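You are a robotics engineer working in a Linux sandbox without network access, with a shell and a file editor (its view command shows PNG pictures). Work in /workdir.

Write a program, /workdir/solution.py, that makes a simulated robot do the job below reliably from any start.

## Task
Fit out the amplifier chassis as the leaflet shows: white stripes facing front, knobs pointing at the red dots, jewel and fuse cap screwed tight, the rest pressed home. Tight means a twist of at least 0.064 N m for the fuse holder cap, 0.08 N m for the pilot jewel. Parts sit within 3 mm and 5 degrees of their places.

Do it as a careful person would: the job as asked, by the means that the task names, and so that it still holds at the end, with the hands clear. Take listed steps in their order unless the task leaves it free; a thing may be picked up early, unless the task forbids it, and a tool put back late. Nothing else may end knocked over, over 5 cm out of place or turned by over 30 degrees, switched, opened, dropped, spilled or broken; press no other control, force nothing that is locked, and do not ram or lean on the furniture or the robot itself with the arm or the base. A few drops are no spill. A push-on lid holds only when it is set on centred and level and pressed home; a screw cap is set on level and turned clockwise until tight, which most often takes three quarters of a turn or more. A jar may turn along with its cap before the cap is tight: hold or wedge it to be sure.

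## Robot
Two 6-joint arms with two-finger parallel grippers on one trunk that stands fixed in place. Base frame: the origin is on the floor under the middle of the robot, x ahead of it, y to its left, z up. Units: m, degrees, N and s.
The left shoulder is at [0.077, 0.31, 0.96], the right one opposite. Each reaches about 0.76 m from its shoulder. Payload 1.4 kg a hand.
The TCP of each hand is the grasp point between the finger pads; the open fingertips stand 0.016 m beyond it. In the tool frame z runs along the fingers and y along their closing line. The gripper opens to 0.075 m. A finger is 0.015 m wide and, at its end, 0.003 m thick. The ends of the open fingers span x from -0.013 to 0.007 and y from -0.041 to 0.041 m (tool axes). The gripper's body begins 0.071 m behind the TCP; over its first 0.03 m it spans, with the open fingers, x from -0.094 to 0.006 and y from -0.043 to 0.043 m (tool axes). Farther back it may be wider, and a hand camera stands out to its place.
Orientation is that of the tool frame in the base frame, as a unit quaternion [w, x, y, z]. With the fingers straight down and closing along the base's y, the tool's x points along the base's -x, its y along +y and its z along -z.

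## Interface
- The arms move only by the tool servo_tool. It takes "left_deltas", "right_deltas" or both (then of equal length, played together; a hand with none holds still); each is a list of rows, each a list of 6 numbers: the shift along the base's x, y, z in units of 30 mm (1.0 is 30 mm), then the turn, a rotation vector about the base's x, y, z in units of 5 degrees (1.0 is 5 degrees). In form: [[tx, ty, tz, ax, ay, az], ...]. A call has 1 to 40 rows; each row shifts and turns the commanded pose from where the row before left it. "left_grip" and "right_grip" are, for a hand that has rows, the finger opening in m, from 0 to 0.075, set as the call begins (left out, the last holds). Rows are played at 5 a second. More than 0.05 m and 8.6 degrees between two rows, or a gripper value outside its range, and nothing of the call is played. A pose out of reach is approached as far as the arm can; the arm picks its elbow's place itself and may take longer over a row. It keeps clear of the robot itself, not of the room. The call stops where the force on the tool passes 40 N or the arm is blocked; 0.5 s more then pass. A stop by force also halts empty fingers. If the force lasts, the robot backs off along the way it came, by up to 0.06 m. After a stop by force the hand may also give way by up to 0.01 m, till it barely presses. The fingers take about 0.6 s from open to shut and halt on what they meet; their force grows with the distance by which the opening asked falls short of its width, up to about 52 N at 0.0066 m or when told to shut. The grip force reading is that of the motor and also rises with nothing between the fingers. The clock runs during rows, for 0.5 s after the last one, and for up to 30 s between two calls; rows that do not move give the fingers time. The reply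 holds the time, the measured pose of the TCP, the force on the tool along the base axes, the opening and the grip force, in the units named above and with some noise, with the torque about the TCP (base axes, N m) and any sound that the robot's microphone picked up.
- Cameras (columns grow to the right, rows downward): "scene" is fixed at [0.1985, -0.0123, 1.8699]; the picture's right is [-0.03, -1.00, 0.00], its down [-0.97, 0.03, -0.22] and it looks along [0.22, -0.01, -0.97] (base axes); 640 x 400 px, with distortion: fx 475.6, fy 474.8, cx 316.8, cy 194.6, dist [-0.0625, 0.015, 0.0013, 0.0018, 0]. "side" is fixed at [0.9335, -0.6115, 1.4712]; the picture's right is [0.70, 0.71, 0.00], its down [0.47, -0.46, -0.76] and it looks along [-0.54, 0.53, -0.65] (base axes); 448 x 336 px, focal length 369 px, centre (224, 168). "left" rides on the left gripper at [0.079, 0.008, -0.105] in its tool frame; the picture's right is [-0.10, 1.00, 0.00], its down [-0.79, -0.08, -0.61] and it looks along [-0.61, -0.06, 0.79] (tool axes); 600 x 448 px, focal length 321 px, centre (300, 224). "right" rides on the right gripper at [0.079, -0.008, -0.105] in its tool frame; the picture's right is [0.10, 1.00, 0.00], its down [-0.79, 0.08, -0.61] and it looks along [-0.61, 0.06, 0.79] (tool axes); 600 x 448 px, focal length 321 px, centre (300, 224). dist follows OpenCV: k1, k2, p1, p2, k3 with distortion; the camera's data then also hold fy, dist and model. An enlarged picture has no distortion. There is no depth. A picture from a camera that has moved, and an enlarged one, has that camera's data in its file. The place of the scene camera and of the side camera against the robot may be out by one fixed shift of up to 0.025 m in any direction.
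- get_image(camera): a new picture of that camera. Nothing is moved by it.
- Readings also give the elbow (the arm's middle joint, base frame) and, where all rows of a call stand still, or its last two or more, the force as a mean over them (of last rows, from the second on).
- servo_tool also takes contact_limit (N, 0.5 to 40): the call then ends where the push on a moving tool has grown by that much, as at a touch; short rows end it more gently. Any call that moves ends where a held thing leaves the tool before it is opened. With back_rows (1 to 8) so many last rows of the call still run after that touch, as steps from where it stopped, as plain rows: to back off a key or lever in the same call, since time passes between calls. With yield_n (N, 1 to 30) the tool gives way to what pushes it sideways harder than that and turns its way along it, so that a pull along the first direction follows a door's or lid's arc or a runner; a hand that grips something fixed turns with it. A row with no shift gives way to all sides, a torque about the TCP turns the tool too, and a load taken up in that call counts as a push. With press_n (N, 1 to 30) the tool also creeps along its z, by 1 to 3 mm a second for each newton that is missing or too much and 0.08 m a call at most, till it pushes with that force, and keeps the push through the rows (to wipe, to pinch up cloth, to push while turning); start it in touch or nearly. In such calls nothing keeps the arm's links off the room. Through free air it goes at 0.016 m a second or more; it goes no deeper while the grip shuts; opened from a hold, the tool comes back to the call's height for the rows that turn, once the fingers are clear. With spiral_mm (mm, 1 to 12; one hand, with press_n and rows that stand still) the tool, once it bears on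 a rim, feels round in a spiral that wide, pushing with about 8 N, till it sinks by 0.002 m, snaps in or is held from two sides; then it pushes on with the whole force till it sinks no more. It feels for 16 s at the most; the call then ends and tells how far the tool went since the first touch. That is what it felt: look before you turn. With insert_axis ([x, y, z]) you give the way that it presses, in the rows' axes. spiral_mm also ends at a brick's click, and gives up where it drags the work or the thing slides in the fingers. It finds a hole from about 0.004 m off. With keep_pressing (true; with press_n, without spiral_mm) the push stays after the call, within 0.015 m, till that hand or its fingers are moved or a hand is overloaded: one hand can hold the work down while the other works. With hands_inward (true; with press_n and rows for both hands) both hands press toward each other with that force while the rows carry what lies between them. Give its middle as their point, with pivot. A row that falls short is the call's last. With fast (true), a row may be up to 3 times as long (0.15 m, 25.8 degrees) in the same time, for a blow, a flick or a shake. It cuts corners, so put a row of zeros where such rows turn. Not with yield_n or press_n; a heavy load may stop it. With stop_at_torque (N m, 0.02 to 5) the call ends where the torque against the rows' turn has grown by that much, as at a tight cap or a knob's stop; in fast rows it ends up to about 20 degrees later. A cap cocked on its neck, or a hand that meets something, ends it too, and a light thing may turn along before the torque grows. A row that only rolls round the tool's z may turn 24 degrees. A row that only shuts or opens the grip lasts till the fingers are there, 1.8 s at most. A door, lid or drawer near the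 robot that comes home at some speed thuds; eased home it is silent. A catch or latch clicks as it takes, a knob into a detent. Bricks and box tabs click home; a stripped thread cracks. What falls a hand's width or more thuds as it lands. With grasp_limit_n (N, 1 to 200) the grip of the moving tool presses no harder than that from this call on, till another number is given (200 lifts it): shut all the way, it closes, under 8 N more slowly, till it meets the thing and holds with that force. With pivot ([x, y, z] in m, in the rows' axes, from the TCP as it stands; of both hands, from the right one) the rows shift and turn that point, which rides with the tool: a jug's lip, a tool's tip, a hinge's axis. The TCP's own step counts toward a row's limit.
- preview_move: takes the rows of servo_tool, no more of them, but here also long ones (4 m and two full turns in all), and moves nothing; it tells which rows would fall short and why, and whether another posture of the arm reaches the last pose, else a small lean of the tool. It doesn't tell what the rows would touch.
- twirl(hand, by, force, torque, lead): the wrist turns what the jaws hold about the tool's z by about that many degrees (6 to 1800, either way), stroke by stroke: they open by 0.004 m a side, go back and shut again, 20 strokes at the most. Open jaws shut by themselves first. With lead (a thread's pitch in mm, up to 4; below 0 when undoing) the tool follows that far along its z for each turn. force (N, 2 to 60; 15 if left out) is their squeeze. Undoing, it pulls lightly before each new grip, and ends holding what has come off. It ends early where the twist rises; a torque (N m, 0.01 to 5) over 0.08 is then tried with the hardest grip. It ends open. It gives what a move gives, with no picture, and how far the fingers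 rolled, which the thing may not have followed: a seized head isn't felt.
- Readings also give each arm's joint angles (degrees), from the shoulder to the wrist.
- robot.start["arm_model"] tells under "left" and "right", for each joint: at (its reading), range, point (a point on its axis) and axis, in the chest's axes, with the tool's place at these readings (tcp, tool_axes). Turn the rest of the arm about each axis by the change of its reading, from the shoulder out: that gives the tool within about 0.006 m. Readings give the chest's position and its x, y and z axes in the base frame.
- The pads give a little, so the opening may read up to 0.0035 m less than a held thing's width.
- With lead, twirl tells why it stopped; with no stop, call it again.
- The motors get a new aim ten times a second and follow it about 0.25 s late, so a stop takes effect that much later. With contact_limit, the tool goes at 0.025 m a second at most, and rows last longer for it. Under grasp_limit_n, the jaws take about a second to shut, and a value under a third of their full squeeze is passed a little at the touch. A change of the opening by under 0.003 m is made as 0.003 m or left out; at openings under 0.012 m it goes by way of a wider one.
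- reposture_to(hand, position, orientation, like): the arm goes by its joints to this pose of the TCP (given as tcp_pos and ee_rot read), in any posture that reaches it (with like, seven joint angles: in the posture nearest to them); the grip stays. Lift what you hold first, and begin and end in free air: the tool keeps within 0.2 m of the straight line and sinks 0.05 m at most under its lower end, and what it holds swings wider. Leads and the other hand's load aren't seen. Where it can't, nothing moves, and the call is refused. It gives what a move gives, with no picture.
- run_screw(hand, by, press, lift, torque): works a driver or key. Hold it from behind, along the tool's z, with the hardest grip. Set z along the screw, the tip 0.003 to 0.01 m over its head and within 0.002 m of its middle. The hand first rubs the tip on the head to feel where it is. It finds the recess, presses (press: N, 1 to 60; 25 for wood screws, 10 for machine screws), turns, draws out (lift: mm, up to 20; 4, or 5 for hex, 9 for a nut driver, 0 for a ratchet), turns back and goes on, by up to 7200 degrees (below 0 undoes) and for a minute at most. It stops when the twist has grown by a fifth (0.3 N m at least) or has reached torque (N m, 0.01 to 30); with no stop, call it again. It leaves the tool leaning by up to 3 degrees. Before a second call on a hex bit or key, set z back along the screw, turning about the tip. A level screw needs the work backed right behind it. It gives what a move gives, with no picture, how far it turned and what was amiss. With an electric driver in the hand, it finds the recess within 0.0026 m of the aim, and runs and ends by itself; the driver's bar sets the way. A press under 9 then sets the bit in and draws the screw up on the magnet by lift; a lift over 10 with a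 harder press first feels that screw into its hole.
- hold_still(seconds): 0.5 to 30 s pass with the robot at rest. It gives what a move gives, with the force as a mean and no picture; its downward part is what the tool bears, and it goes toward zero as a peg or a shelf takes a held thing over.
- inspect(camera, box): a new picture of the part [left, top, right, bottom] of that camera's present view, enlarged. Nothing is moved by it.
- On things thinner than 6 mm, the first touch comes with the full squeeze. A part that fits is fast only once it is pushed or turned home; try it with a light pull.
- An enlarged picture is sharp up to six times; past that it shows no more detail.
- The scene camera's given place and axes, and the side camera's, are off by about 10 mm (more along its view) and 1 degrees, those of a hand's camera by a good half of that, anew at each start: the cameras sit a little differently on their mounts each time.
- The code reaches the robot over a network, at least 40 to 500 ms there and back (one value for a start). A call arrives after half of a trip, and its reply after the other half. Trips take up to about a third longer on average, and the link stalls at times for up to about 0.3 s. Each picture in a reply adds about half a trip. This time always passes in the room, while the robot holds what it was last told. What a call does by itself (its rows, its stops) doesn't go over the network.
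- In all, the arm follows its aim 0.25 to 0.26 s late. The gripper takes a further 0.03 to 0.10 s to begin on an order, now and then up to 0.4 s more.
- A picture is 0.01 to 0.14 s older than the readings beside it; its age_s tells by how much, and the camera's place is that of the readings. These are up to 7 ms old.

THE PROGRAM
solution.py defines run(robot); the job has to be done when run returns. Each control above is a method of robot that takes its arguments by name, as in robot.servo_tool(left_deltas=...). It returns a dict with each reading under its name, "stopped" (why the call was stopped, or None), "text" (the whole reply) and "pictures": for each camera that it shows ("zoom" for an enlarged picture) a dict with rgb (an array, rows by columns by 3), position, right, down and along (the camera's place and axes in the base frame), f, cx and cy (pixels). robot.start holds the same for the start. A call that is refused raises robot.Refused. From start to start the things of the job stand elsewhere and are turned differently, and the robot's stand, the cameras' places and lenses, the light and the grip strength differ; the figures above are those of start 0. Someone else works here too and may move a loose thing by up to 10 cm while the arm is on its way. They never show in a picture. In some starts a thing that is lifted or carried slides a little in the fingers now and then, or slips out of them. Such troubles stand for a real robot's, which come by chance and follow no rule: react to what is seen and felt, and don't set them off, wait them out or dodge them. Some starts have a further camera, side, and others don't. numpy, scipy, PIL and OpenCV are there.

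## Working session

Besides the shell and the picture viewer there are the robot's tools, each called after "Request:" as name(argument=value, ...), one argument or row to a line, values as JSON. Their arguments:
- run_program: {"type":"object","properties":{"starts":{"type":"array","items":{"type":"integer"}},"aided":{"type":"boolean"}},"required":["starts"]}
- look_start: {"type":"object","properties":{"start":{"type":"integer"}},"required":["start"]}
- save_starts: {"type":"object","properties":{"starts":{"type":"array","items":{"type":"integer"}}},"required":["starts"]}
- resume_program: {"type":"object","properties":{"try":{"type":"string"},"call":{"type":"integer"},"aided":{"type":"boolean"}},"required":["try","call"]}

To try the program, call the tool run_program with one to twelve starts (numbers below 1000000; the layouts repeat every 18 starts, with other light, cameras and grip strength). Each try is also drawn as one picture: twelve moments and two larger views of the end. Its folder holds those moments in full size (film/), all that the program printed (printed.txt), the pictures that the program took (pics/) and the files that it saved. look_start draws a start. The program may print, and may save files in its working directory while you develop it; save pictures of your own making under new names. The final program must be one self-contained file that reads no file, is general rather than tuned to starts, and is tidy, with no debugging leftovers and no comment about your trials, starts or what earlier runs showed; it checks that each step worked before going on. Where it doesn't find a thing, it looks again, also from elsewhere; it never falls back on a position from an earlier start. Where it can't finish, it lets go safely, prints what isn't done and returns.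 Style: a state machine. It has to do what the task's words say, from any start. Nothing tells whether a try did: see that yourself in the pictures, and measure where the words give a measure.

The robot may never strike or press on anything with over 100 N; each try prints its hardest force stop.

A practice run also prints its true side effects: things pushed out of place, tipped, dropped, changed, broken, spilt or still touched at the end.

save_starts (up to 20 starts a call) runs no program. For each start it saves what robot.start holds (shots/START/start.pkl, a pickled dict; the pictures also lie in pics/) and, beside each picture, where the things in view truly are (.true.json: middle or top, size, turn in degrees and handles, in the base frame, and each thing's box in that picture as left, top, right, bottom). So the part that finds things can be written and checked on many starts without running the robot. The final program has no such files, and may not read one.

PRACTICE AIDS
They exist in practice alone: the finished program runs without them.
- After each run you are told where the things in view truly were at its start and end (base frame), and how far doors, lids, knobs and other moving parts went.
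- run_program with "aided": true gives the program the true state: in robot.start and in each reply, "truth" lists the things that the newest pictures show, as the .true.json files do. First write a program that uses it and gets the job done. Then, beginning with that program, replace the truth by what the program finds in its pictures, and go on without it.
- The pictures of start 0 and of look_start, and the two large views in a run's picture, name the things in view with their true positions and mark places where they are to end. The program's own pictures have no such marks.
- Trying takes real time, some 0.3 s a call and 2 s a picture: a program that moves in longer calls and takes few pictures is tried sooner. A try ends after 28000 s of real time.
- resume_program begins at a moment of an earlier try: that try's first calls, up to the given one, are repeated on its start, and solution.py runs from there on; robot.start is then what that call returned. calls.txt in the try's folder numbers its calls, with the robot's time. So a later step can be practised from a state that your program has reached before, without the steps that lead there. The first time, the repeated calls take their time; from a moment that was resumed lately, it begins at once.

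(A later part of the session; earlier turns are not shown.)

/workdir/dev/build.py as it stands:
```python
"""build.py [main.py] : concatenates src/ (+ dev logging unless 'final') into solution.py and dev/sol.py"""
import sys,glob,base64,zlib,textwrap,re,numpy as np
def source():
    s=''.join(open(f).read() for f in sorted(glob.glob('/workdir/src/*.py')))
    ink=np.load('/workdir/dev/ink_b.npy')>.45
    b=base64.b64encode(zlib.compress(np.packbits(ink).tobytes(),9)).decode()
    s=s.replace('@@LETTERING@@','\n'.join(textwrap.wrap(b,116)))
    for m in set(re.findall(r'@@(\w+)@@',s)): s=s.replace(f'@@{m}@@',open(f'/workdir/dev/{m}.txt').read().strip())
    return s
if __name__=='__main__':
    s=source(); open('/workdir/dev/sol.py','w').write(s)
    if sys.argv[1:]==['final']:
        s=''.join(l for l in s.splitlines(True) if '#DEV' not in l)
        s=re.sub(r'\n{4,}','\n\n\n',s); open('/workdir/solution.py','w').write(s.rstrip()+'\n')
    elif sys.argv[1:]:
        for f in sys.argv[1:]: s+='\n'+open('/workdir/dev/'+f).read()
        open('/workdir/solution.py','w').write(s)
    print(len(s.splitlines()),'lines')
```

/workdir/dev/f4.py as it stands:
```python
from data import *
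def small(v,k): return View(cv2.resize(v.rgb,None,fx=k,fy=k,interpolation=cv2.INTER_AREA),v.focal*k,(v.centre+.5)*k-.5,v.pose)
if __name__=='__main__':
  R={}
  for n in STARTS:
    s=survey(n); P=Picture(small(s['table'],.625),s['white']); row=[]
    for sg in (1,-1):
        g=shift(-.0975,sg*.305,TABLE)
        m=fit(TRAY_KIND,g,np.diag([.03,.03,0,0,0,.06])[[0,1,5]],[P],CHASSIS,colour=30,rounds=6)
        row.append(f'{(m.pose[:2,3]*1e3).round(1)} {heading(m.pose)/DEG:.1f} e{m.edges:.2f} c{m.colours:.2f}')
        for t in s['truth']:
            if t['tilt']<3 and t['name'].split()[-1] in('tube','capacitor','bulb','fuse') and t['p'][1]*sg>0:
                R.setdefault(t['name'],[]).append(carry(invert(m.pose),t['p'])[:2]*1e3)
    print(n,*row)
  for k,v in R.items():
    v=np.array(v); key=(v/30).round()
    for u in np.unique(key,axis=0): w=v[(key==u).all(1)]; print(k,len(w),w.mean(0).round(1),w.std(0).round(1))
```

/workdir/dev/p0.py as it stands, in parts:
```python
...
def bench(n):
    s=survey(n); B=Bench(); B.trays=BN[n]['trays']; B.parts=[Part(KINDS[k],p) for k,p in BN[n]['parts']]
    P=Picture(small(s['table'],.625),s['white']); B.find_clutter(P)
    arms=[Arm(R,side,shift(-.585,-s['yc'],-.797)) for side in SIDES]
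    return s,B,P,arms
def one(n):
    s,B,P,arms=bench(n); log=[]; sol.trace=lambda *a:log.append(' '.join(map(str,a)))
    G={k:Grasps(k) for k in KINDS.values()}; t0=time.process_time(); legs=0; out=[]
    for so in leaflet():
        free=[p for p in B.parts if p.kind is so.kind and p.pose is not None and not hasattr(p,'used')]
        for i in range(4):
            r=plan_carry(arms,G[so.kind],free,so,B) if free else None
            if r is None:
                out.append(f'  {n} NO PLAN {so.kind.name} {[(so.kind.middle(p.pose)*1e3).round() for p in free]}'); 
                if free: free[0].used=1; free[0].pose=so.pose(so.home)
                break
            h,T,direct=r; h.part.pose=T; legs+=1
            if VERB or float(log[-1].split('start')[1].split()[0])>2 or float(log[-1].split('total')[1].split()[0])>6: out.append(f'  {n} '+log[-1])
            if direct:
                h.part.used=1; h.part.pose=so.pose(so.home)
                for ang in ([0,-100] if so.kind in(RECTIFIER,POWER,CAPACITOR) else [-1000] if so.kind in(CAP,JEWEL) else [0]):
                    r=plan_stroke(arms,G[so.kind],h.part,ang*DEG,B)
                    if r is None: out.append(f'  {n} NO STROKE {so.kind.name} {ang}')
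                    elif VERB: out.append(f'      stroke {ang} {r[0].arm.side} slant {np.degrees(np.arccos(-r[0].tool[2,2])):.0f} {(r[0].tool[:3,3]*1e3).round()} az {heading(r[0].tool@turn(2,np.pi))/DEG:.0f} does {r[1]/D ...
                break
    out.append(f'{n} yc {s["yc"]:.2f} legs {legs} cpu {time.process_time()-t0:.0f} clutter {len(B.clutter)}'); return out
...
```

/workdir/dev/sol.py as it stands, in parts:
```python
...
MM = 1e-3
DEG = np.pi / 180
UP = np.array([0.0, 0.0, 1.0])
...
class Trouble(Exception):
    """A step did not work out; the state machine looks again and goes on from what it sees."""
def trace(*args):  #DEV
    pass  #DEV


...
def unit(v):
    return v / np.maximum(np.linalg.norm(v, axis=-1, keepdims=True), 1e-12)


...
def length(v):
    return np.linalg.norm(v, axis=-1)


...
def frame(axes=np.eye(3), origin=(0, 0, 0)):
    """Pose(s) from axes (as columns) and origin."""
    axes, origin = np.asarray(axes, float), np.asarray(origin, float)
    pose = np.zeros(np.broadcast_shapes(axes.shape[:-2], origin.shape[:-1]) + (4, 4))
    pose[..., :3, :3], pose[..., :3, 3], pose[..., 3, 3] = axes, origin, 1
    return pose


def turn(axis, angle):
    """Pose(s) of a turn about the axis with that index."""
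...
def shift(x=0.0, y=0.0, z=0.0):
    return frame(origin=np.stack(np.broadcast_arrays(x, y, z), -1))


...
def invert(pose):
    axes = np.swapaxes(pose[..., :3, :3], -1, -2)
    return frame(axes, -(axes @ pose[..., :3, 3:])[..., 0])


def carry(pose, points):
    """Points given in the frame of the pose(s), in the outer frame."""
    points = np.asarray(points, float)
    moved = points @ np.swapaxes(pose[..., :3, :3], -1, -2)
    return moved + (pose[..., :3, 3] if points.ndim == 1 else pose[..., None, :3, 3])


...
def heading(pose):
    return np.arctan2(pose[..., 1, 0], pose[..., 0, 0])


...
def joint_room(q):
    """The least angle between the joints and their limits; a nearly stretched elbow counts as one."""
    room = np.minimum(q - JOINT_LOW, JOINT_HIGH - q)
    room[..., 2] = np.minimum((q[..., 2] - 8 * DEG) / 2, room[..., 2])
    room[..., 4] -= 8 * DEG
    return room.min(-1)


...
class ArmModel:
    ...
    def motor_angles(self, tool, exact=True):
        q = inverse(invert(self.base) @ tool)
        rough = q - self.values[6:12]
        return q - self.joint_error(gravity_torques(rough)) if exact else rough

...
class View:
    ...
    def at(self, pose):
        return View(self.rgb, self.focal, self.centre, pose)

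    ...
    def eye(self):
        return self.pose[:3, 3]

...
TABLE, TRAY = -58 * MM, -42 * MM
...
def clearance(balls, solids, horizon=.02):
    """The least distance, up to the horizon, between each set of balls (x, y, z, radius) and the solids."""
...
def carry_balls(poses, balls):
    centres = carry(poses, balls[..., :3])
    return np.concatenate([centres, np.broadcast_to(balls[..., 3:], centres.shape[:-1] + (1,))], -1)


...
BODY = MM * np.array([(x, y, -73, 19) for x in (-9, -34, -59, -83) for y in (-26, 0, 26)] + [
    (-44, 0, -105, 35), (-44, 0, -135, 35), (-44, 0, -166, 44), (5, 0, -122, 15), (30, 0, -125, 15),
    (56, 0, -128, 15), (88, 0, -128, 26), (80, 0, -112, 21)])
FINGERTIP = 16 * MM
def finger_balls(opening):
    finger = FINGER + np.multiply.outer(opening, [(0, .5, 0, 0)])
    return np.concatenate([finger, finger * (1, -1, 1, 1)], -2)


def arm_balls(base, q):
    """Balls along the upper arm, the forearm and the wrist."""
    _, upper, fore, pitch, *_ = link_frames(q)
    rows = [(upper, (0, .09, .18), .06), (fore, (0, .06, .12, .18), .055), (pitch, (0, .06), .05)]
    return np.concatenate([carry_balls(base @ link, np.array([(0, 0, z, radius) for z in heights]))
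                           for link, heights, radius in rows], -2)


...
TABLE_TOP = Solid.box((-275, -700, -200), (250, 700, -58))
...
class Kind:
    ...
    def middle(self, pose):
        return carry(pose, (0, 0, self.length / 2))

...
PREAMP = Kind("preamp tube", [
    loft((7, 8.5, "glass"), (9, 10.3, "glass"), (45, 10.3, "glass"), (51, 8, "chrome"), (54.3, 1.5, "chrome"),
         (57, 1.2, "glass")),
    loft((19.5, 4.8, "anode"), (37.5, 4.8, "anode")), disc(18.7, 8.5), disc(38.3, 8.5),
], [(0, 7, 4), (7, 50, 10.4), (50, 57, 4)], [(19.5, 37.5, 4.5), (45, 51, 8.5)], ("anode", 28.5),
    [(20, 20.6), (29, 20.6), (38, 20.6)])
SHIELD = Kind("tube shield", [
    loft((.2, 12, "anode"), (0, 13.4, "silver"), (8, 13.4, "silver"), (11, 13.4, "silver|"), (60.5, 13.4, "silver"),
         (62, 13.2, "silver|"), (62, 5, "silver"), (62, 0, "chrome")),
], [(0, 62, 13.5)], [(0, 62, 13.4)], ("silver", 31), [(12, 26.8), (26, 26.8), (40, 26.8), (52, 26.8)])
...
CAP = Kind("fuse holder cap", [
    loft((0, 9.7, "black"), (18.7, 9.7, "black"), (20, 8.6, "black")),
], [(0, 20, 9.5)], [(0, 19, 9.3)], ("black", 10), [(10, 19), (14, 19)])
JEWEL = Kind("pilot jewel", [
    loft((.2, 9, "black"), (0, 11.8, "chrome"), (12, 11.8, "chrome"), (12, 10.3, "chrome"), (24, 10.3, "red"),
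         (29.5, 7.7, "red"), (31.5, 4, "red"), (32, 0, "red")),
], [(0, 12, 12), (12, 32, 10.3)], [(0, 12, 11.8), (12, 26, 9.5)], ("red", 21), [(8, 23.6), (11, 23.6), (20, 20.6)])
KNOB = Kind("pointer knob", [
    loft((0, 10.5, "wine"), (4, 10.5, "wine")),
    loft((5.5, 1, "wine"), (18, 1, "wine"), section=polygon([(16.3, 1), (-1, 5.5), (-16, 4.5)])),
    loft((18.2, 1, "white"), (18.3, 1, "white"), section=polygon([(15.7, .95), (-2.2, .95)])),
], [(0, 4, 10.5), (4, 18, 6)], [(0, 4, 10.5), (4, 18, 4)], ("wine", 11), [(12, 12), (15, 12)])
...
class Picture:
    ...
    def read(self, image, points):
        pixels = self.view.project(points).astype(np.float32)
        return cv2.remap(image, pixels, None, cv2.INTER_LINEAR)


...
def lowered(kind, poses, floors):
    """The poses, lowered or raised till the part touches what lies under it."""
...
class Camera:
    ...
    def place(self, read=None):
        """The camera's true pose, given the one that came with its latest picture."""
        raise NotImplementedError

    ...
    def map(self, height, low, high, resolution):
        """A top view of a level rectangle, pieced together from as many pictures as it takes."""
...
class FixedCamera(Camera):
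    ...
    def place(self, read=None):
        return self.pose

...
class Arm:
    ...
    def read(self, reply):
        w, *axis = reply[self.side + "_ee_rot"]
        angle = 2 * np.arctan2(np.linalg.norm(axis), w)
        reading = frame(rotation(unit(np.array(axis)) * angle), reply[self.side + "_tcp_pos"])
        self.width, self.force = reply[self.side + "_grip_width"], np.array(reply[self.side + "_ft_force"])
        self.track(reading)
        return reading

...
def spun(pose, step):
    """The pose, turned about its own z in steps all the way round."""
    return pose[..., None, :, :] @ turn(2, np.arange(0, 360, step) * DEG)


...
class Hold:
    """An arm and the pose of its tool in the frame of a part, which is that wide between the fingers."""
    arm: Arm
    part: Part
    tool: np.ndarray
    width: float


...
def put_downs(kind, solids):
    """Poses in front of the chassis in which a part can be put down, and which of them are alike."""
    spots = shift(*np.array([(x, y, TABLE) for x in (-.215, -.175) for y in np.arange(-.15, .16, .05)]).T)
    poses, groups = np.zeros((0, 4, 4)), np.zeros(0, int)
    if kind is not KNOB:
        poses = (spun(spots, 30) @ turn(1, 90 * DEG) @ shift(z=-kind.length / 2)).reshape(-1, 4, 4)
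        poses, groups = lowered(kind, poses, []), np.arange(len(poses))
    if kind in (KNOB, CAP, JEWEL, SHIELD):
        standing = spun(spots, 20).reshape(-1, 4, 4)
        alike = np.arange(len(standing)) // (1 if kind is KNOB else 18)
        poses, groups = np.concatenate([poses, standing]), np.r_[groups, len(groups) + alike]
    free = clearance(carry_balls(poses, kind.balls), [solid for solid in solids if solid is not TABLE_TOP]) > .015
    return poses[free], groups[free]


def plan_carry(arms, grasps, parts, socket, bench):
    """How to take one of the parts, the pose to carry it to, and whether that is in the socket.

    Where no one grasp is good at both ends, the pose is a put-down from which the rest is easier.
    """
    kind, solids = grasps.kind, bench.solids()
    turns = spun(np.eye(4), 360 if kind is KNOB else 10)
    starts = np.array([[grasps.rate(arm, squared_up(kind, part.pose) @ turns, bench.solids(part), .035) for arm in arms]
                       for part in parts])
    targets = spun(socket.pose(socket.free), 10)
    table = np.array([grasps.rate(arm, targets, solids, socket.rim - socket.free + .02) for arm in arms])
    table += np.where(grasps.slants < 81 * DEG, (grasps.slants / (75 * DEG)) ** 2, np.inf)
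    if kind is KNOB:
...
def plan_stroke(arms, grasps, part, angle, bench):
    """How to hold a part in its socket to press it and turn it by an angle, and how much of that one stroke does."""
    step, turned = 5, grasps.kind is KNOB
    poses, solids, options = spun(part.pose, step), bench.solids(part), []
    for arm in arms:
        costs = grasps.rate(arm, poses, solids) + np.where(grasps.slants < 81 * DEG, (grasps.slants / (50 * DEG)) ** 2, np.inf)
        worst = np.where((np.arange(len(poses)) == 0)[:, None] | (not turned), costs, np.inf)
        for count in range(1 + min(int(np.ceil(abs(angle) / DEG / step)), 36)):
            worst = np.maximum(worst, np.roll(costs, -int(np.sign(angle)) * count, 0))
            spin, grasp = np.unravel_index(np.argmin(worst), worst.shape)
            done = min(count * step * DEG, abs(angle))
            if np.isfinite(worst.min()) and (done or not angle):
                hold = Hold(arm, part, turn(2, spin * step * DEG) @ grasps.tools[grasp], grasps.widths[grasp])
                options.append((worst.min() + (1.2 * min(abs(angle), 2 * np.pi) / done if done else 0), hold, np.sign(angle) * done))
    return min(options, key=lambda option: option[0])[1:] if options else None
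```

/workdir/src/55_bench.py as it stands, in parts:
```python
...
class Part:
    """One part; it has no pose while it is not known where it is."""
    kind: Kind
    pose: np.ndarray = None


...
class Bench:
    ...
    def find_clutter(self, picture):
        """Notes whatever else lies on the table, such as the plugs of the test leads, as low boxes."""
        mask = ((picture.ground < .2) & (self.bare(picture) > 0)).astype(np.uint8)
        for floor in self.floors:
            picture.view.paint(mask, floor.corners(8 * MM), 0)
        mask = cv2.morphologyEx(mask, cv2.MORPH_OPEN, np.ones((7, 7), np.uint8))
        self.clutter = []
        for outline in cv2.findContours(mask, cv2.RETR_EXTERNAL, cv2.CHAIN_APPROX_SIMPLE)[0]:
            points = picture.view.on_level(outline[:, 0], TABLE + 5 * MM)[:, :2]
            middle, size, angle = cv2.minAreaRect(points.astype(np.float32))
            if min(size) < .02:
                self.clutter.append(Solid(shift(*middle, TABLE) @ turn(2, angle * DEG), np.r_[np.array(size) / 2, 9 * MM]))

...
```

View /workdir/dev/v/a.png

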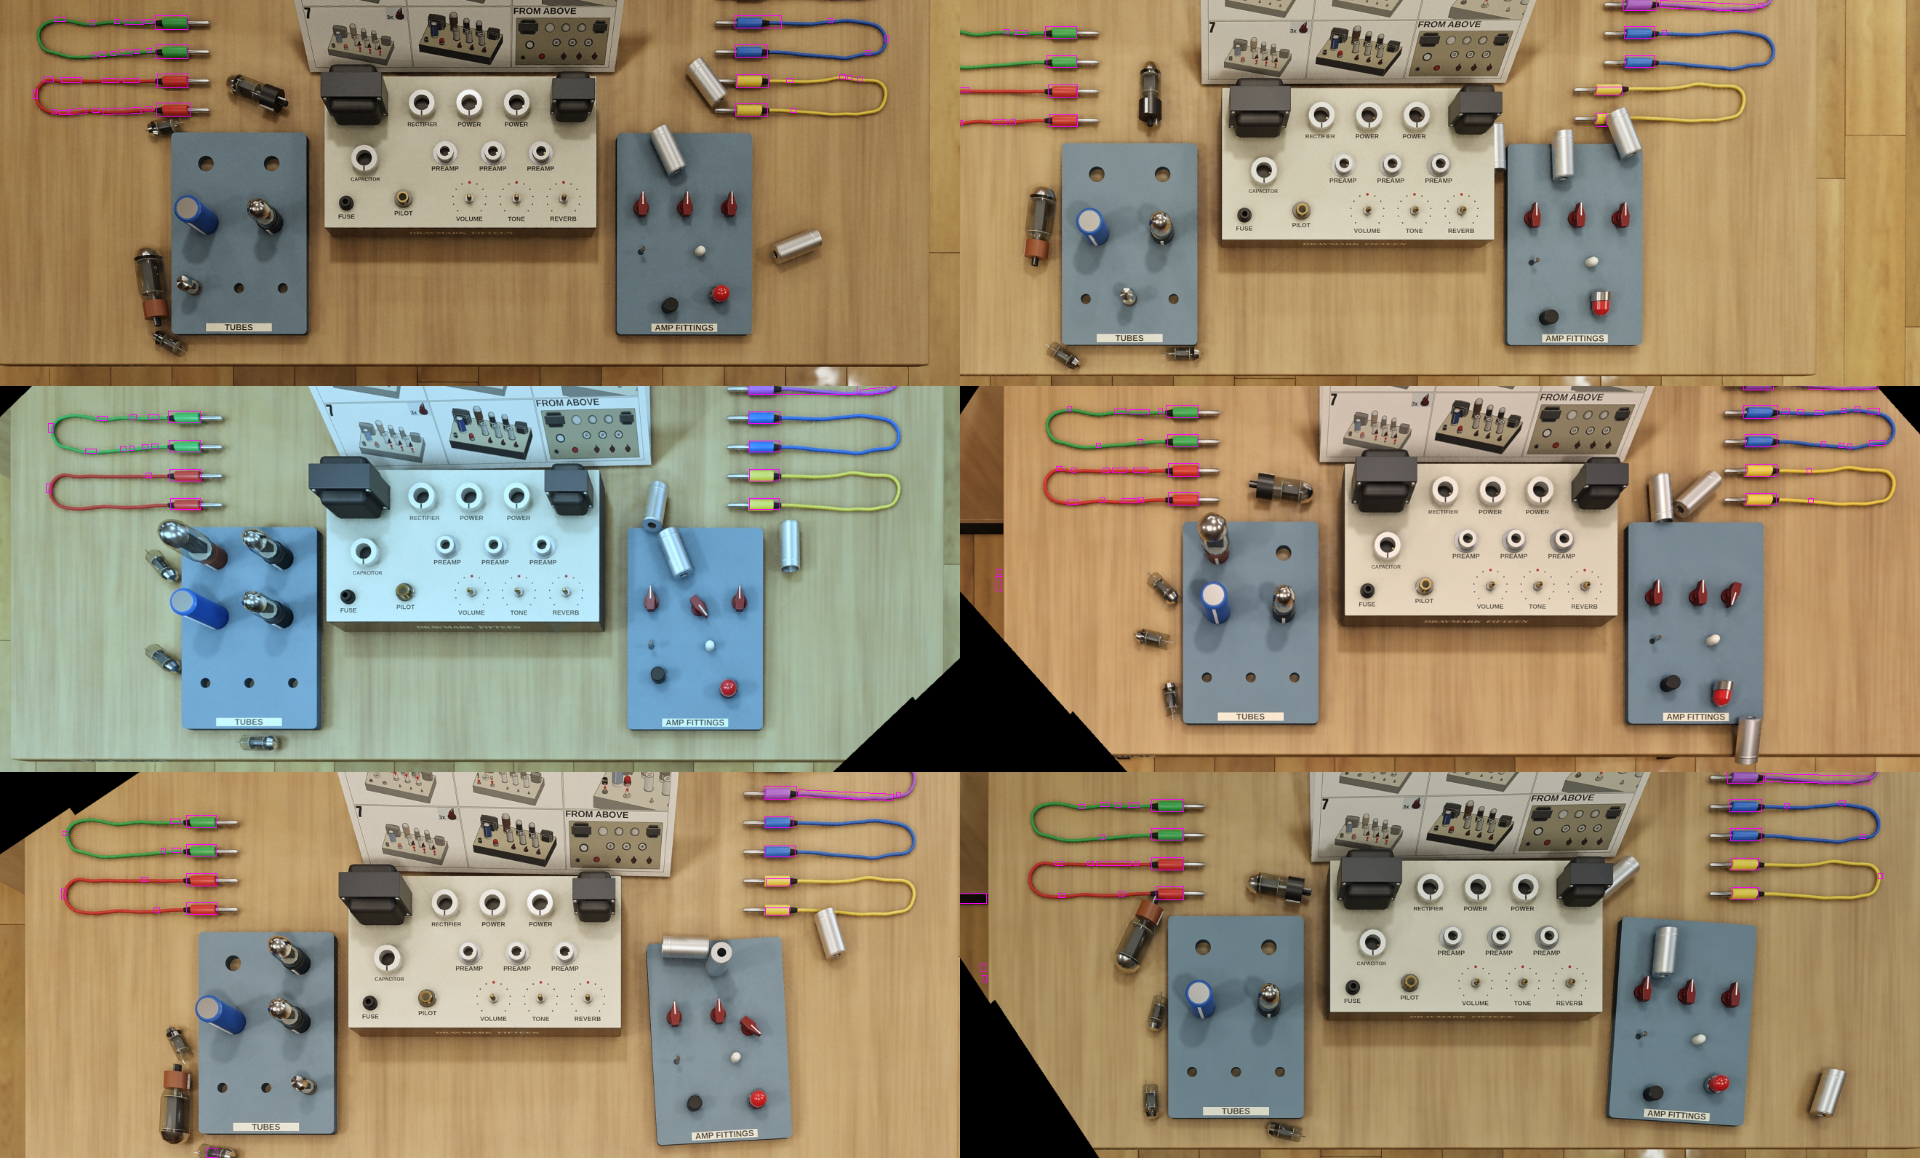

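```bash
cd /workdir; grep -n "reposture" dev/x15.py | cut -c1-400
cat > src/60_plan.py <<'E'
# ---------------------------------------------------------------------------------------------
# Choosing how to take a part. Costs are rough risks: about 1 for a tight spot, 2 for a put-down.
# ---------------------------------------------------------------------------------------------

STANDOFF = .05
LIFT = .035
PUT_DOWN = 2.0


def spun(pose, step):
    """The pose, turned about its own z in steps all the way round."""
    return pose[..., None, :, :] @ turn(2, np.arange(0, 360, step) * DEG)


def rate(arm, tools, widths, solids, rise=0.0):
    """The cost of bringing the tool to each pose, with its fingers round these widths, and of then raising it."""
    shape, widths = tools.shape[:-2], np.broadcast_to(widths, tools.shape[:-2]).ravel()
    tools = tools.reshape(-1, 4, 4)
    able, room = np.flatnonzero(tools[:, 2, 2] < -.15), np.full(len(tools), np.pi)
    for before, after in [(shift(z=rise), np.eye(4)), (np.eye(4), shift(z=-STANDOFF)), (np.eye(4), np.eye(4))]:
        q = arm.model.motor_angles(before @ tools[able] @ after, exact=False)
        room[able] = np.minimum(room[able], joint_room(q))
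        able, q = able[room[able] > 3 * DEG], q[room[able] > 3 * DEG]
    body = clearance(np.concatenate([carry_balls(tools[able], BODY), arm_balls(arm.model.base, q)[:, -2:]], 1), solids)
    able, body = able[body > 3 * MM], body[body > 3 * MM]
    narrow, wide = (clearance(carry_balls(tools[able], finger_balls(widths[able] + margin)), solids, 6 * MM)
                    for margin in (3 * MM, 10 * MM))
    costs = np.full(len(tools), np.inf)
    costs[able] = np.where(narrow > -.5 * MM, (4 * DEG / room[able]) ** 2 + np.exp(1 - body / (4 * MM))
                           + 1.2 * np.exp(-np.abs(narrow) / (1.5 * MM)) + np.clip(.2 - wide / (6 * MM), 0, .8), np.inf)
    return costs.reshape(shape)


@dataclass
class Grasps:
    """Ways to hold a part: poses of the tool in the part's frame, the widths between the fingers and their costs."""
    tools: np.ndarray
    widths: np.ndarray
    costs: np.ndarray

    @classmethod
    def of(cls, kind):
        rows = []
        for depth, cost in [(15 * MM, 0), (10 * MM, .1), (6 * MM, .4), (3 * MM, 1.2)]:
            for roll in turn(2, [0, np.pi]):
                reach = roll @ shift(z=depth - FINGERTIP)
                for slant in np.r_[0:70:7, 70:131:10] * DEG:
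                    for height, width in kind.holds:
                        tool = shift(z=height) @ turn(1, np.pi - slant) @ reach
                        rows += [(spin @ tool, width, cost) for spin in spun(np.eye(4), 180 if kind is KNOB else 360)]
                if kind in (PREAMP, SHIELD):
                    by_its_ends = frame([[0, 0, 1], [1, 0, 0], [0, 1, 0]], (0, 0, kind.length / 2))
                    rows.append((by_its_ends @ reach, kind.length, cost + .4))
        tools, widths, costs = map(np.array, zip(*rows))
        fits = clearance(carry_balls(tools, finger_balls(widths + MM)), kind.bulk) > -.2 * MM
        fits &= clearance(carry_balls(tools, BODY), kind.bulk) > 4 * MM
        return cls(tools[fits], widths[fits], costs[fits])

    def rate(self, arm, poses, solids, rise=0.0):
        """The cost of each grasp (columns) on a part at each pose (rows)."""
        tools = poses[:, None] @ self.tools
        return rate(arm, tools, self.widths, solids, rise) + self.costs + 4 * tools[..., 2, 1] ** 2

    def slant_costs(self, scale):
        """What it costs that the fingers don't point along the part, as they should to push it."""
        slants = np.arccos(np.clip(-self.tools[:, 2, 2], -1, 1))
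        return np.where(slants < 83 * DEG, (slants / scale) ** 2, np.inf)


@dataclass
class Hold:
    """An arm and the pose of its tool in the frame of a part, which is that wide between the fingers."""
    arm: Arm
    part: Part
    tool: np.ndarray
    width: float

    @property
    def pose(self):
        """Where the part is while the arm holds it so."""
        return self.arm.tool @ invert(self.tool)

    @property
    def load(self):
        return carry_balls(invert(self.tool), self.part.kind.balls)


def put_downs(kind, solids):
    """Poses in front of the chassis in which a part can be put down, and which of them are alike."""
    spots = shift(*np.array([(x, y, TABLE) for x in (-.21, -.175) for y in np.arange(-.15, .16, .05)]).T)
    poses, groups = np.zeros((0, 4, 4)), np.zeros(0, int)
    if kind is not KNOB:
        poses = (spun(spots, 30) @ turn(1, 90 * DEG) @ shift(z=-kind.length / 2)).reshape(-1, 4, 4)
        poses, groups = lowered(kind, poses, []), np.arange(len(poses))
    if kind in (KNOB, CAP, JEWEL, SHIELD):
        standing = spun(spots, 20).reshape(-1, 4, 4)
        alike = np.arange(len(standing)) // (1 if kind is KNOB else 18)
        poses, groups = np.concatenate([poses, standing]), np.r_[groups, len(groups) + alike]
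    free = clearance(carry_balls(poses, kind.balls), [solid for solid in solids if solid is not TABLE_TOP]) > .015
    return poses[free], groups[free]


def rate_seats(arm, grasps, socket, solids):
    """The poses in which a part can go into the socket, and their cost with each grasp."""
    seats = spun(socket.pose(socket.free), 10)
    costs = grasps.rate(arm, seats, solids, socket.rim - socket.free + .02) + grasps.slant_costs(75 * DEG)
    return seats, costs + np.abs(heading(seats))[:, None] * (1.5 if socket.kind is KNOB else 0)


def rate_picks(arm, grasps, part, bench):
    """The turns of a resting part about its axis that make no difference, and the cost of each grasp at them."""
    spins = np.eye(4)[None]
    if part.kind is not KNOB:
        spins = spun(turn(2, np.arctan2(-part.pose[2, 1], -part.pose[2, 0])), 10)
    costs = grasps.rate(arm, part.pose @ spins, bench.solids(part), LIFT)
    for failed in part.failures:
        off = invert(failed) @ (part.pose @ spins)[:, None] @ grasps.tools
        costs += 2 * np.exp(-(length(off[..., :3, 3]) / .015) ** 2 - 10 * (2 - np.abs(off[..., 1, 1]) - off[..., 2, 2]))
    return spins, costs


def plan_carry(arms, grasps, parts, socket, bench):
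    """How to take one of the parts, the pose to carry it to, and whether that is in the socket.

    Where no one grasp is good at both ends, the pose is a put-down from which the rest is easier.
    """
    solids = bench.solids()
    picks = [[rate_picks(arm, grasps, part, bench) for arm in arms] for part in parts]
    starts = np.array([[costs for _, costs in row] for row in picks])
    seats = [rate_seats(arm, grasps, socket, solids) for arm in arms]
    targets, table = seats[0][0], np.array([costs for _, costs in seats])
    goals = len(targets)
    if (starts.min(2) + table.min(1)).min() > PUT_DOWN + 1:
        stations, groups = put_downs(socket.kind, solids)
        costs = np.array([grasps.rate(arm, stations, solids, LIFT) for arm in arms])
        targets, direct = np.concatenate([targets, stations]), table
        for _ in range(2):
            onward = np.full(groups.max(initial=0) + 1, np.inf)
            np.minimum.at(onward, groups, (costs + table.min(1)[:, None]).min((0, 2)))
            table = np.concatenate([direct, costs + onward[groups, None] + PUT_DOWN], 1)
    totals = starts + table.min(1)[:, None]
    if not np.isfinite(totals.min()):
        return None
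    which, side, spin, grasp = np.unravel_index(np.argmin(totals), totals.shape)
    target, spin = np.argmin(table[side, :, grasp]), picks[which][side][0][spin]
    trace("plan", socket.kind.name, (socket.kind.middle(parts[which].pose) / MM).round(), arms[side].side, "slant", round(np.degrees(np.arccos(-grasps.tools[grasp, 2, 2]))), "tool", (grasps.tools[grasp, :3, 3] / MM).round(), f"roll {(parts[which].pose @ spin @ grasps.tools[grasp])[2, 1]:.2f} start {starts[which, side, :, grasp].min():.2f} total {totals.min():.2f}", "direct" if target < goals else f"via {(socket.kind.middle(targets[target]) / MM).round()} {targets[target, :3, 2].round(1)}")  #DEV
    hold = Hold(arms[side], parts[which], spin @ grasps.tools[grasp], grasps.widths[grasp])
    return hold, targets[target] @ invert(spin), target < goals


def plan_release(hold, socket, solids):
    """The best pose in the socket for a part as it is held, if any; without a socket, the best put-down."""
    spin = np.eye(4) if hold.part.kind is KNOB else turn(2, np.arctan2(hold.tool[1, 2], hold.tool[0, 2]))
    grasp = Grasps((invert(spin) @ hold.tool)[None], np.array([hold.width]), np.zeros(1))
    if socket:
        poses, costs = rate_seats(hold.arm, grasp, socket, solids)
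    else:
        poses = put_downs(hold.part.kind, solids)[0]
        costs = grasp.rate(hold.arm, poses, solids, LIFT)
    return poses[np.argmin(costs)] @ invert(spin) if np.isfinite(costs).any() else None


def plan_stroke(arms, grasps, part, angle, bench):
    """How to hold a part in its socket to press it and turn it by an angle, and how much of that one stroke does."""
    step, options = 5, []
    poses, solids = spun(part.pose, step), bench.solids(part)
    for arm in arms:
        costs = grasps.rate(arm, poses, solids) + grasps.slant_costs(50 * DEG)
        worst = costs + rate_picks(arm, grasps, part, bench)[1] * 0 if False else costs
        if part.kind is KNOB:
            worst = np.where(np.arange(len(poses))[:, None] == 0, costs, np.inf)
        for count in range(1 + min(int(np.ceil(abs(angle) / DEG / step)), 36)):
            worst = np.maximum(worst, np.roll(costs, -int(np.sign(angle)) * count, 0))
            spin, grasp = np.unravel_index(np.argmin(worst), worst.shape)
            done = min(count * step * DEG, abs(angle))
            if np.isfinite(worst.min()) and (done or not angle):
                hold = Hold(arm, part, turn(2, spin * step * DEG) @ grasps.tools[grasp], grasps.widths[grasp])
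                strokes = min(abs(angle), 2 * np.pi) / done if done else 0
                options.append((worst.min() + 1.2 * strokes, hold, np.sign(angle) * done))
    if not options:
        raise Trouble("no way to take hold of it in its socket")
    return min(options, key=lambda option: option[0])[1:]


def plan_drag(arms, grasps, part, bench):
    """An arm, the pose of its shut fingers behind a lying part, and the shift that takes that to a better place."""
    kind, solids, options = part.kind, bench.solids(part), []
    leans = (spun(np.eye(4), 15)[:, None] @ turn(1, np.pi - np.arange(0, 50, 8) * DEG)).reshape(-1, 4, 4)
    for way in unit(part.pose[:3, 2] * (1, 1, 0)) * np.array([[1], [-1]]):
        tips = np.array([kind.middle(part.pose) - way * (kind.length / 2 + behind) + np.cross(UP, way) * aside + UP * above
                         for behind in np.arange(8, 27, 6) * MM for aside in np.array([-.4, 0, .4]) * kind.radius
                         for above in np.array([-.2, .25]) * kind.radius])
        tools = (shift(*tips.T)[:, None] @ leans @ shift(z=-FINGERTIP)).reshape(-1, 4, 4)
        costs = np.array([rate(arm, tools, 0, bench.solids()) for arm in arms])
        for distance in np.arange(.025, .13, .025):
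            moved = Part(kind, shift(*way * distance) @ part.pose)
            axis = kind.balls * (1, 1, 1, .6)
            if clearance(carry_balls(moved.pose, axis), solids) < 0 or kind.middle(moved.pose)[0] < -.22:
                break
            pulled = shift(*way * (distance + .008)) @ tools
            costs = np.maximum(costs, [rate(arm, pulled, 0, solids) for arm in arms])
            afterwards = min(grasps.rate(arm, spun(moved.pose, 10), solids, LIFT).min() for arm in arms)
            side, best = np.unravel_index(np.argmin(costs), costs.shape)
            options.append((costs.min() + min(afterwards, 9) + 3 * distance, arms[side], tools[best], way * (distance + .008)))
    best = min(options, key=lambda option: option[0], default=[np.inf])
    trace("drag", *[f"{option[0]:.1f}@{(option[3] / MM).round()}" for option in options])  #DEV
    return best[1:] if np.isfinite(best[0]) else None
E
python3 - <<'E'
p='/workdir/src/60_plan.py'; s=open(p).read()
s=s.replace('''        worst = costs + rate_picks(arm, grasps, part, bench)[1] * 0 if False else costs
        if part.kind is KNOB:
            worst = np.where(np.arange(len(poses))[:, None] == 0, costs, np.inf)
''','''        worst = costs + grasps.failure_costs(poses, part.failures)
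        if part.kind is KNOB:
            worst[1:] = np.inf
''')
s=s.replace('''    costs = grasps.rate(arm, part.pose @ spins, bench.solids(part), LIFT)
    for failed in part.failures:
        off = invert(failed) @ (part.pose @ spins)[:, None] @ grasps.tools
        costs += 2 * np.exp(-(length(off[..., :3, 3]) / .015) ** 2 - 10 * (2 - np.abs(off[..., 1, 1]) - off[..., 2, 2]))
    return spins, costs
''','''    poses = part.pose @ spins
    return spins, grasps.rate(arm, poses, bench.solids(part), LIFT) + grasps.failure_costs(poses, part.failures)
''')
s=s.replace('''    def slant_costs(self, scale):''','''    def failure_costs(self, poses, failures):
        """What it costs that a grasp is much like the tool poses that have failed."""
        offs = [invert(failed) @ poses[:, None] @ self.tools for failed in failures]
        return sum(2 * np.exp(-(length(off[..., :3, 3]) / .015) ** 2 - 10 * (2 - np.abs(off[..., 1, 1]) - off[..., 2, 2]))
                   for off in offs)

    def slant_costs(self, scale):''')
open(p,'w').write(s)
p='/workdir/src/55_bench.py'; s=open(p).read()
s=s.replace("np.ones((7, 7), np.uint8))\n        self.clutter","np.ones((9, 9), np.uint8))\n        self.clutter")
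s=s.replace('''    """One part; it has no pose while it is not known where it is."""
    kind: Kind
    pose: np.ndarray = None
''','''    """One part, with the close pictures that show it where it is and the tool poses that failed to take it.

    It has no pose while it is carried or lost.
    """
    kind: Kind
    pose: np.ndarray = None
    pictures: list = field(default_factory=list)
    failures: list = field(default_factory=list)

    def moved(self, pose):
        self.pose, self.pictures = pose, []
''')
open(p,'w').write(s)
E
python3 dev/build.py; cd dev; sed -i 's/Grasps(k)/Grasps.of(k)/g' p0.py; python3 - <<'E'
s=open('p0.py').read()
s=s.replace("                if free: free[0].used=1;","""                if free:
                    d=plan_drag(arms,G[so.kind],free[0],B); out.append(log[-1])
                    if d: out.append(f'   {d[0].side} {(d[1][:3,3]*1e3).round()} z {d[1][:3,2].round(2)} {d[2]}'); free[0].pose=shift(*d[2]*.92)@free[0].pose; continue
                if free: free[0].used=1;""")
open('p0.py','w').write(s)
E
export OMP_NUM_THREADS=1 OPENBLAS_NUM_THREADS=1; python3 p0.py 21 28 | grep -v stroke | cut -c1-190
```

```text
11:    t0=robot.t; A.reply=A.call('reposture_to',hand=A.side,position=list(r[:3,3]),orientation=quat); trace('reposture',robot.t-t0,gap(r,A.reading)*1e3,A.reply['text'][:200]); A.aim=r
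1570 lines
{'can capacitor': 408, 'rectifier tube': 475, 'power tube': 473, 'tube shield': 550, 'pilot jewel': 332, 'pointer knob': 256, 'preamp tube': 416, 'fuse holder cap': 272, 'pilot bulb': 408, '
  21 plan rectifier tube [-73. 428. -39.] left slant 120 tool [-5.  0. 19.] roll -0.00 start 0.16 total 3.13 via [-210.   50.  -40.] [-0. -1.  0.]
  21 plan rectifier tube [-210.   50.  -40.] left slant 56 tool [-1.  0. 59.] roll -0.00 start 0.20 total 0.81 direct
  21 plan power tube [-82. 260.  -9.] left slant 42 tool [-1.  0. 67.] roll 0.00 start 0.05 total 0.45 direct
  21 plan power tube [109. 277. -42.] left slant 130 tool [-5.  0. 19.] roll 0.00 start 0.26 total 3.42 via [-210.   50.  -42.] [-0. -1.  0.]
  21 plan power tube [-210.   50.  -42.] left slant 56 tool [-5.  0. 51.] roll -0.00 start 0.21 total 0.93 direct
  21 plan preamp tube [-172.  305.  -20.] left slant 28 tool [-0.  0. 39.] roll 0.00 start 0.05 total 0.27 direct
  21 plan preamp tube [-249.  398.  -47.] left slant 35 tool [-6.  0. 46.] roll -0.00 start 0.96 total 1.83 direct
  21 plan preamp tube [-245.  233.  -48.] left slant 90 tool [-10.   0.  28.] roll 0.00 start 1.28 total 5.67 via [-210. -100.  -48.] [-0.9 -0.5  0. ]
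  21 plan preamp tube [-210. -100.  -48.] left slant 49 tool [-8.  0. 45.] roll -0.00 start 0.61 total 1.49 direct
  21 plan tube shield [  51. -365.  -30.] right slant 130 tool [-5.  0. 36.] roll -0.00 start 0.18 total 3.74 via [-210. -100.  -45.] [0.5 0.9 0. ]
  21 plan tube shield [-210. -100.  -45.] left slant 56 tool [-5.  0. 29.] roll 0.00 start 0.37 total 1.11 direct
  21 plan tube shield [  21. -283.  -28.] right slant 130 tool [-5.  0. 48.] roll 0.00 start 0.38 total 3.95 via [-210. -100.  -45.] [0.5 0.9 0. ]
  21 plan tube shield [-210. -100.  -45.] left slant 56 tool [-5.  0. 29.] roll 0.00 start 0.37 total 1.11 direct
  21 NO PLAN tube shield [array([  35., -196.,  -44.])]
drag 9.3@[33.  3. -0.] 9.8@[58.  6. -0.] 10.8@[-33.  -3.   0.] inf@[-58.  -6.   0.]
   right [ -25. -206.  -29.] z [ 0.17  0.62 -0.77] [ 0.0328  0.0033 -0.    ]
  21 NO PLAN tube shield [array([  66., -193.,  -44.])]
drag 9.6@[33.  3. -0.] inf@[-33.  -3.   0.] inf@[-58.  -6.   0.] inf@[-83.  -8.   0.]
   right [   4. -207.  -29.] z [ 0.32  0.56 -0.77] [ 0.0328  0.0033 -0.    ]
  21 NO PLAN tube shield [array([  96., -190.,  -44.])]
drag inf@[-33.  -3.   0.] inf@[-58.  -6.   0.] inf@[-83.  -8.   0.] inf@[-107.  -11.    0.]
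  21 plan pilot bulb [-122. -325.  -38.] left slant 35 tool [-6.  0. 28.] roll 0.00 start 0.77 total 1.52 direct
  21 plan mains fuse [-122. -245.  -37.] left slant 28 tool [-3.  0. 35.] roll 0.00 start 0.19 total 0.54 direct
  21 plan can capacitor [-82. 350. -12.] left slant 21 tool [-0.  0. 37.] roll 0.00 start 0.06 total 0.22 direct
  21 plan pilot jewel [-181. -335.  -30.] left slant 14 tool [-1.  0. 17.] roll -0.00 start 0.45 total 0.67 direct
  21 plan fuse holder cap [-198. -265.  -32.] left slant 7 tool [-1.  0. 20.] roll 0.00 start 0.32 total 0.54 direct
  21 plan pointer knob [ -60. -245.  -33.] left slant 42 tool [-7.  0. 22.] roll 0.00 start 0.52 total 1.38 direct
  21 plan pointer knob [ -60. -365.  -33.] right slant 42 tool [-7.  0. 22.] roll 0.00 start 0.45 total 1.35 direct
  21 plan pointer knob [ -60. -305.  -33.] right slant 28 tool [-5.  0. 24.] roll 0.00 start 0.45 total 1.21 direct
21 yc 0.15 legs 21 cpu 16 clutter 9
  28 plan rectifier tube [ 25. 465. -39.] left slant 49 tool [-5.  0. 87.] roll -0.00 start 0.16 total 2.93 via [-210.    0.  -40.] [-0.9 -0.5  0. ]
  28 plan rectifier tube [-210.    0.  -40.] left slant 49 tool [-1.  0. 84.] roll 0.00 start 0.10 total 0.60 direct
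  28 plan power tube [-82. 260.  -9.] left slant 49 tool [-1.  0. 67.] roll 0.00 start 0.05 total 0.59 direct
  28 plan power tube [ 71. 216. -42.] left slant 70 tool [-9.  0. 51.] roll -0.34 start 1.30 total 4.55 via [-210.  -50.  -42.] [-0.9  0.5  0. ]
  28 plan power tube [-210.  -50.  -42.] right slant 49 tool [-5.  0. 61.] roll 0.00 start 0.16 total 0.80 direct
  28 plan preamp tube [-115.  431.  -47.] left slant 90 tool [-10.   0.  38.] roll 0.00 start 0.51 total 4.50 via [-210.    0.  -48.] [-0.9 -0.5  0. ]
  28 plan preamp tube [-210.    0.  -48.] left slant 49 tool [-8.  0. 45.] roll -0.00 start 0.61 total 1.49 direct
  28 plan preamp tube [-215.  411.  -47.] left slant 90 tool [-10.   0.  28.] roll -0.03 start 0.91 total 5.33 via [-210.  -50.  -48.] [-0.9  0.5  0. ]
  28 plan preamp tube [-210.  -50.  -48.] right slant 49 tool [-8.  0. 45.] roll -0.00 start 0.60 total 1.49 direct
  28 plan preamp tube [-245.  308.  -47.] left slant 90 tool [-10.   0.  28.] roll 0.02 start 1.33 total 5.72 via [-210.  -50.  -48.] [-0.9  0.5  0. ]
  28 plan preamp tube [-210.  -50.  -48.] right slant 49 tool [-8.  0. 45.] roll 0.00 start 0.60 total 1.49 direct
  28 plan tube shield [  -4. -384.  -28.] right slant 100 tool [-6.  0. 11.] roll 0.00 start 0.44 total 3.83 via [-210.    0.  -45.] [-0.9  0.5  0. ]
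  28 plan tube shield [-210.    0.  -45.] right slant 49 tool [-5.  0. 56.] roll 0.00 start 0.30 total 0.99 direct
  28 plan tube shield [  98. -219.  -44.] right slant 130 tool [-8.  0.  6.] roll -0.17 start 1.02 total 4.60 via [-210.    0.  -45.] [0.5 0.9 0. ]
  28 plan tube shield [-210.    0.  -45.] left slant 56 tool [-5.  0. 29.] roll 0.00 start 0.37 total 1.12 direct
  28 NO PLAN tube shield [array([  19., -196.,  -44.])]
drag 9.2@[33.  2. -0.] 9.3@[58.  3. -0.] 10.3@[83.  4. -0.] 4.6@[-33.  -2.   0.] 2.1@[-58.  -3.   0.] 3.3@[-83.  -4.   0.] 3.8@[-108.   -6.    0.]
   right [  65. -208.  -29.] z [ 0.32  0.56 -0.77] [-0.0579 -0.0031  0.    ]
  28 plan tube shield [ -35. -199.  -44.] right slant 90 tool [-6.  0. 31.] roll 0.00 start 1.12 total 4.74 via [-210.  -50.  -45.] [-0.9 -0.5  0. ]
  28 plan tube shield [-210.  -50.  -45.] left slant 49 tool [-5.  0. 56.] roll -0.00 start 0.28 total 0.94 direct
  28 plan pilot bulb [-122. -325.  -38.] right slant 42 tool [-7.  0. 27.] roll 0.00 start 0.66 total 1.56 direct
  28 plan mains fuse [-122. -245.  -37.] left slant 42 tool [-4.  0. 34.] roll 0.00 start 0.22 total 0.74 direct
  28 plan can capacitor [-82. 350. -12.] left slant 21 tool [-0.  0. 37.] roll 0.00 start 0.05 total 0.24 direct
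  28 plan pilot jewel [-178. -364.  -30.] right slant 70 tool [-6.  0. 13.] roll 0.00 start 0.69 total 1.80 direct
  28 plan fuse holder cap [-201. -265.  -32.] left slant 35 tool [-3.  0. 19.] roll 0.00 start 0.44 total 0.86 direct
  28 plan pointer knob [ -60. -365.  -33.] right slant 35 tool [-6.  0. 23.] roll 0.00 start 0.45 total 1.24 direct
  28 plan pointer knob [ -60. -305.  -33.] right slant 28 tool [-5.  0. 24.] roll 0.00 start 0.45 total 1.15 direct
  28 plan pointer knob [ -60. -245.  -33.] right slant 14 tool [-1.  0. 21.] roll 0.00 start 0.23 total 0.59 direct
28 yc 0.05 legs 25 cpu 17 clutter 6
```

```bash
cd /workdir; python3 - <<'E'
p='src/60_plan.py'; s=open(p).read()
a=s.index("def plan_drag")
s=s[:a]+'''def plan_drag(arms, grasps, part, bench):
    """An arm, the pose of its shut fingers behind a lying part, and the shift that takes that to a better place."""
    kind, solids, options = part.kind, bench.solids(part), []
    leans = (spun(np.eye(4), 15)[:, None] @ turn(1, np.pi - np.arange(0, 50, 8) * DEG)).reshape(-1, 4, 4)
    for axis in unit(part.pose[:3, 2] * (1, 1, 0)) * np.array([[1], [-1]]):
        tips = np.array([kind.middle(part.pose) - axis * (kind.length / 2 + behind) + np.cross(UP, axis) * aside + UP * above
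                         for behind in np.arange(8, 27, 6) * MM for aside in np.array([-.6, -.3, 0, .3, .6]) * kind.radius
                         for above in np.array([-.2, .25]) * kind.radius])
        tools = (shift(*tips.T)[:, None] @ leans @ shift(z=-FINGERTIP)).reshape(-1, 4, 4)
        starts = np.array([rate(arm, tools, 0, bench.solids()) for arm in arms])
        tools, starts = tools[np.isfinite(starts).any(0)], starts[:, np.isfinite(starts).any(0)]
        for way in carry(turn(2, np.array([0, -6, 6]) * DEG), axis) if len(tools) else ():
            costs = starts + 3 * length(way - axis)
            for distance in np.arange(.025, .13, .025):
                pose, pull = shift(*way * distance) @ part.pose, way * (distance + .008)
                if clearance(carry_balls(pose, kind.balls * (1, 1, 1, .6)), solids) < 0 or kind.middle(pose)[0] < -.22:
                    break
                costs = np.maximum(costs, [rate(arm, shift(*pull) @ tools, 0, solids) for arm in arms])
                side, best = np.unravel_index(np.argmin(costs), costs.shape)
                if np.isfinite(costs.min()):
                    afterwards = min(grasps.rate(arm, spun(pose, 10), solids, LIFT).min() for arm in arms)
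                    afterwards = min(afterwards, 10 + 30 * kind.middle(pose)[0])
                    options.append((costs.min() + afterwards + 3 * distance, arms[side], tools[best], pull))
    trace("drag", *[f"{option[0]:.1f}@{(option[3] / MM).round()}" for option in options])  #DEV
    return min(options, key=lambda option: option[0])[1:] if options else None
'''
open(p,'w').write(s)
E
python3 dev/build.py; cd dev; export OMP_NUM_THREADS=1 OPENBLAS_NUM_THREADS=1; python3 p0.py 21 28 | grep -A3 'NO PLAN' | cut -c1-400
```

```text
1572 lines
  21 NO PLAN tube shield [array([  35., -196.,  -44.])]
drag 12.1@[33.  3.  0.] 13.3@[58.  6.  0.] 12.3@[33. -0.  0.] 4.8@[58. -0.  0.] 12.4@[-33.  -3.   0.] 12.3@[-33.   0.   0.] 12.8@[-32.  -7.   0.]
   right [ -27. -207.  -29.] z [ 0.32  0.56 -0.77] [ 0.058  -0.0002  0.    ]
  21 plan tube shield [  89. -196.  -44.] right slant 130 tool [-10.   0.   4.] roll 0.34 start 4.52 total 8.88 via [-210. -100.  -45.] [0.5 0.9 0. ]
--
  28 NO PLAN tube shield [array([  19., -196.,  -44.])]
drag 11.5@[33.  2.  0.] 12.4@[58.  3.  0.] 13.9@[83.  4.  0.] 11.8@[33. -2.  0.] 3.7@[58. -3.  0.] 3.1@[83. -4.  0.] 11.8@[33.  5.  0.] 4.6@[-33.  -2.   0.] 2.3@[-58.  -3.   0.] 3.3@[-83.  -4.   0.] 3.7@[-108.   -6.    0.] 3.9@[-33.   2.   0.] 2.2@[-58.   3.   0.] 2.2@[-83.   4.   0.] 2.3@[-108.    6.    0.] 11.0@[-33.  -5.   0.]
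   right [  65. -210.  -29.] z [ 0.32  0.56 -0.77] [-0.0579  0.003   0.    ]
  28 plan tube shield [ -35. -193.  -44.] right slant 90 tool [-10.   0.  31.] roll -0.00 start 1.01 total 4.78 via [-210. -100.  -45.] [-0.9  0.5  0. ]
```

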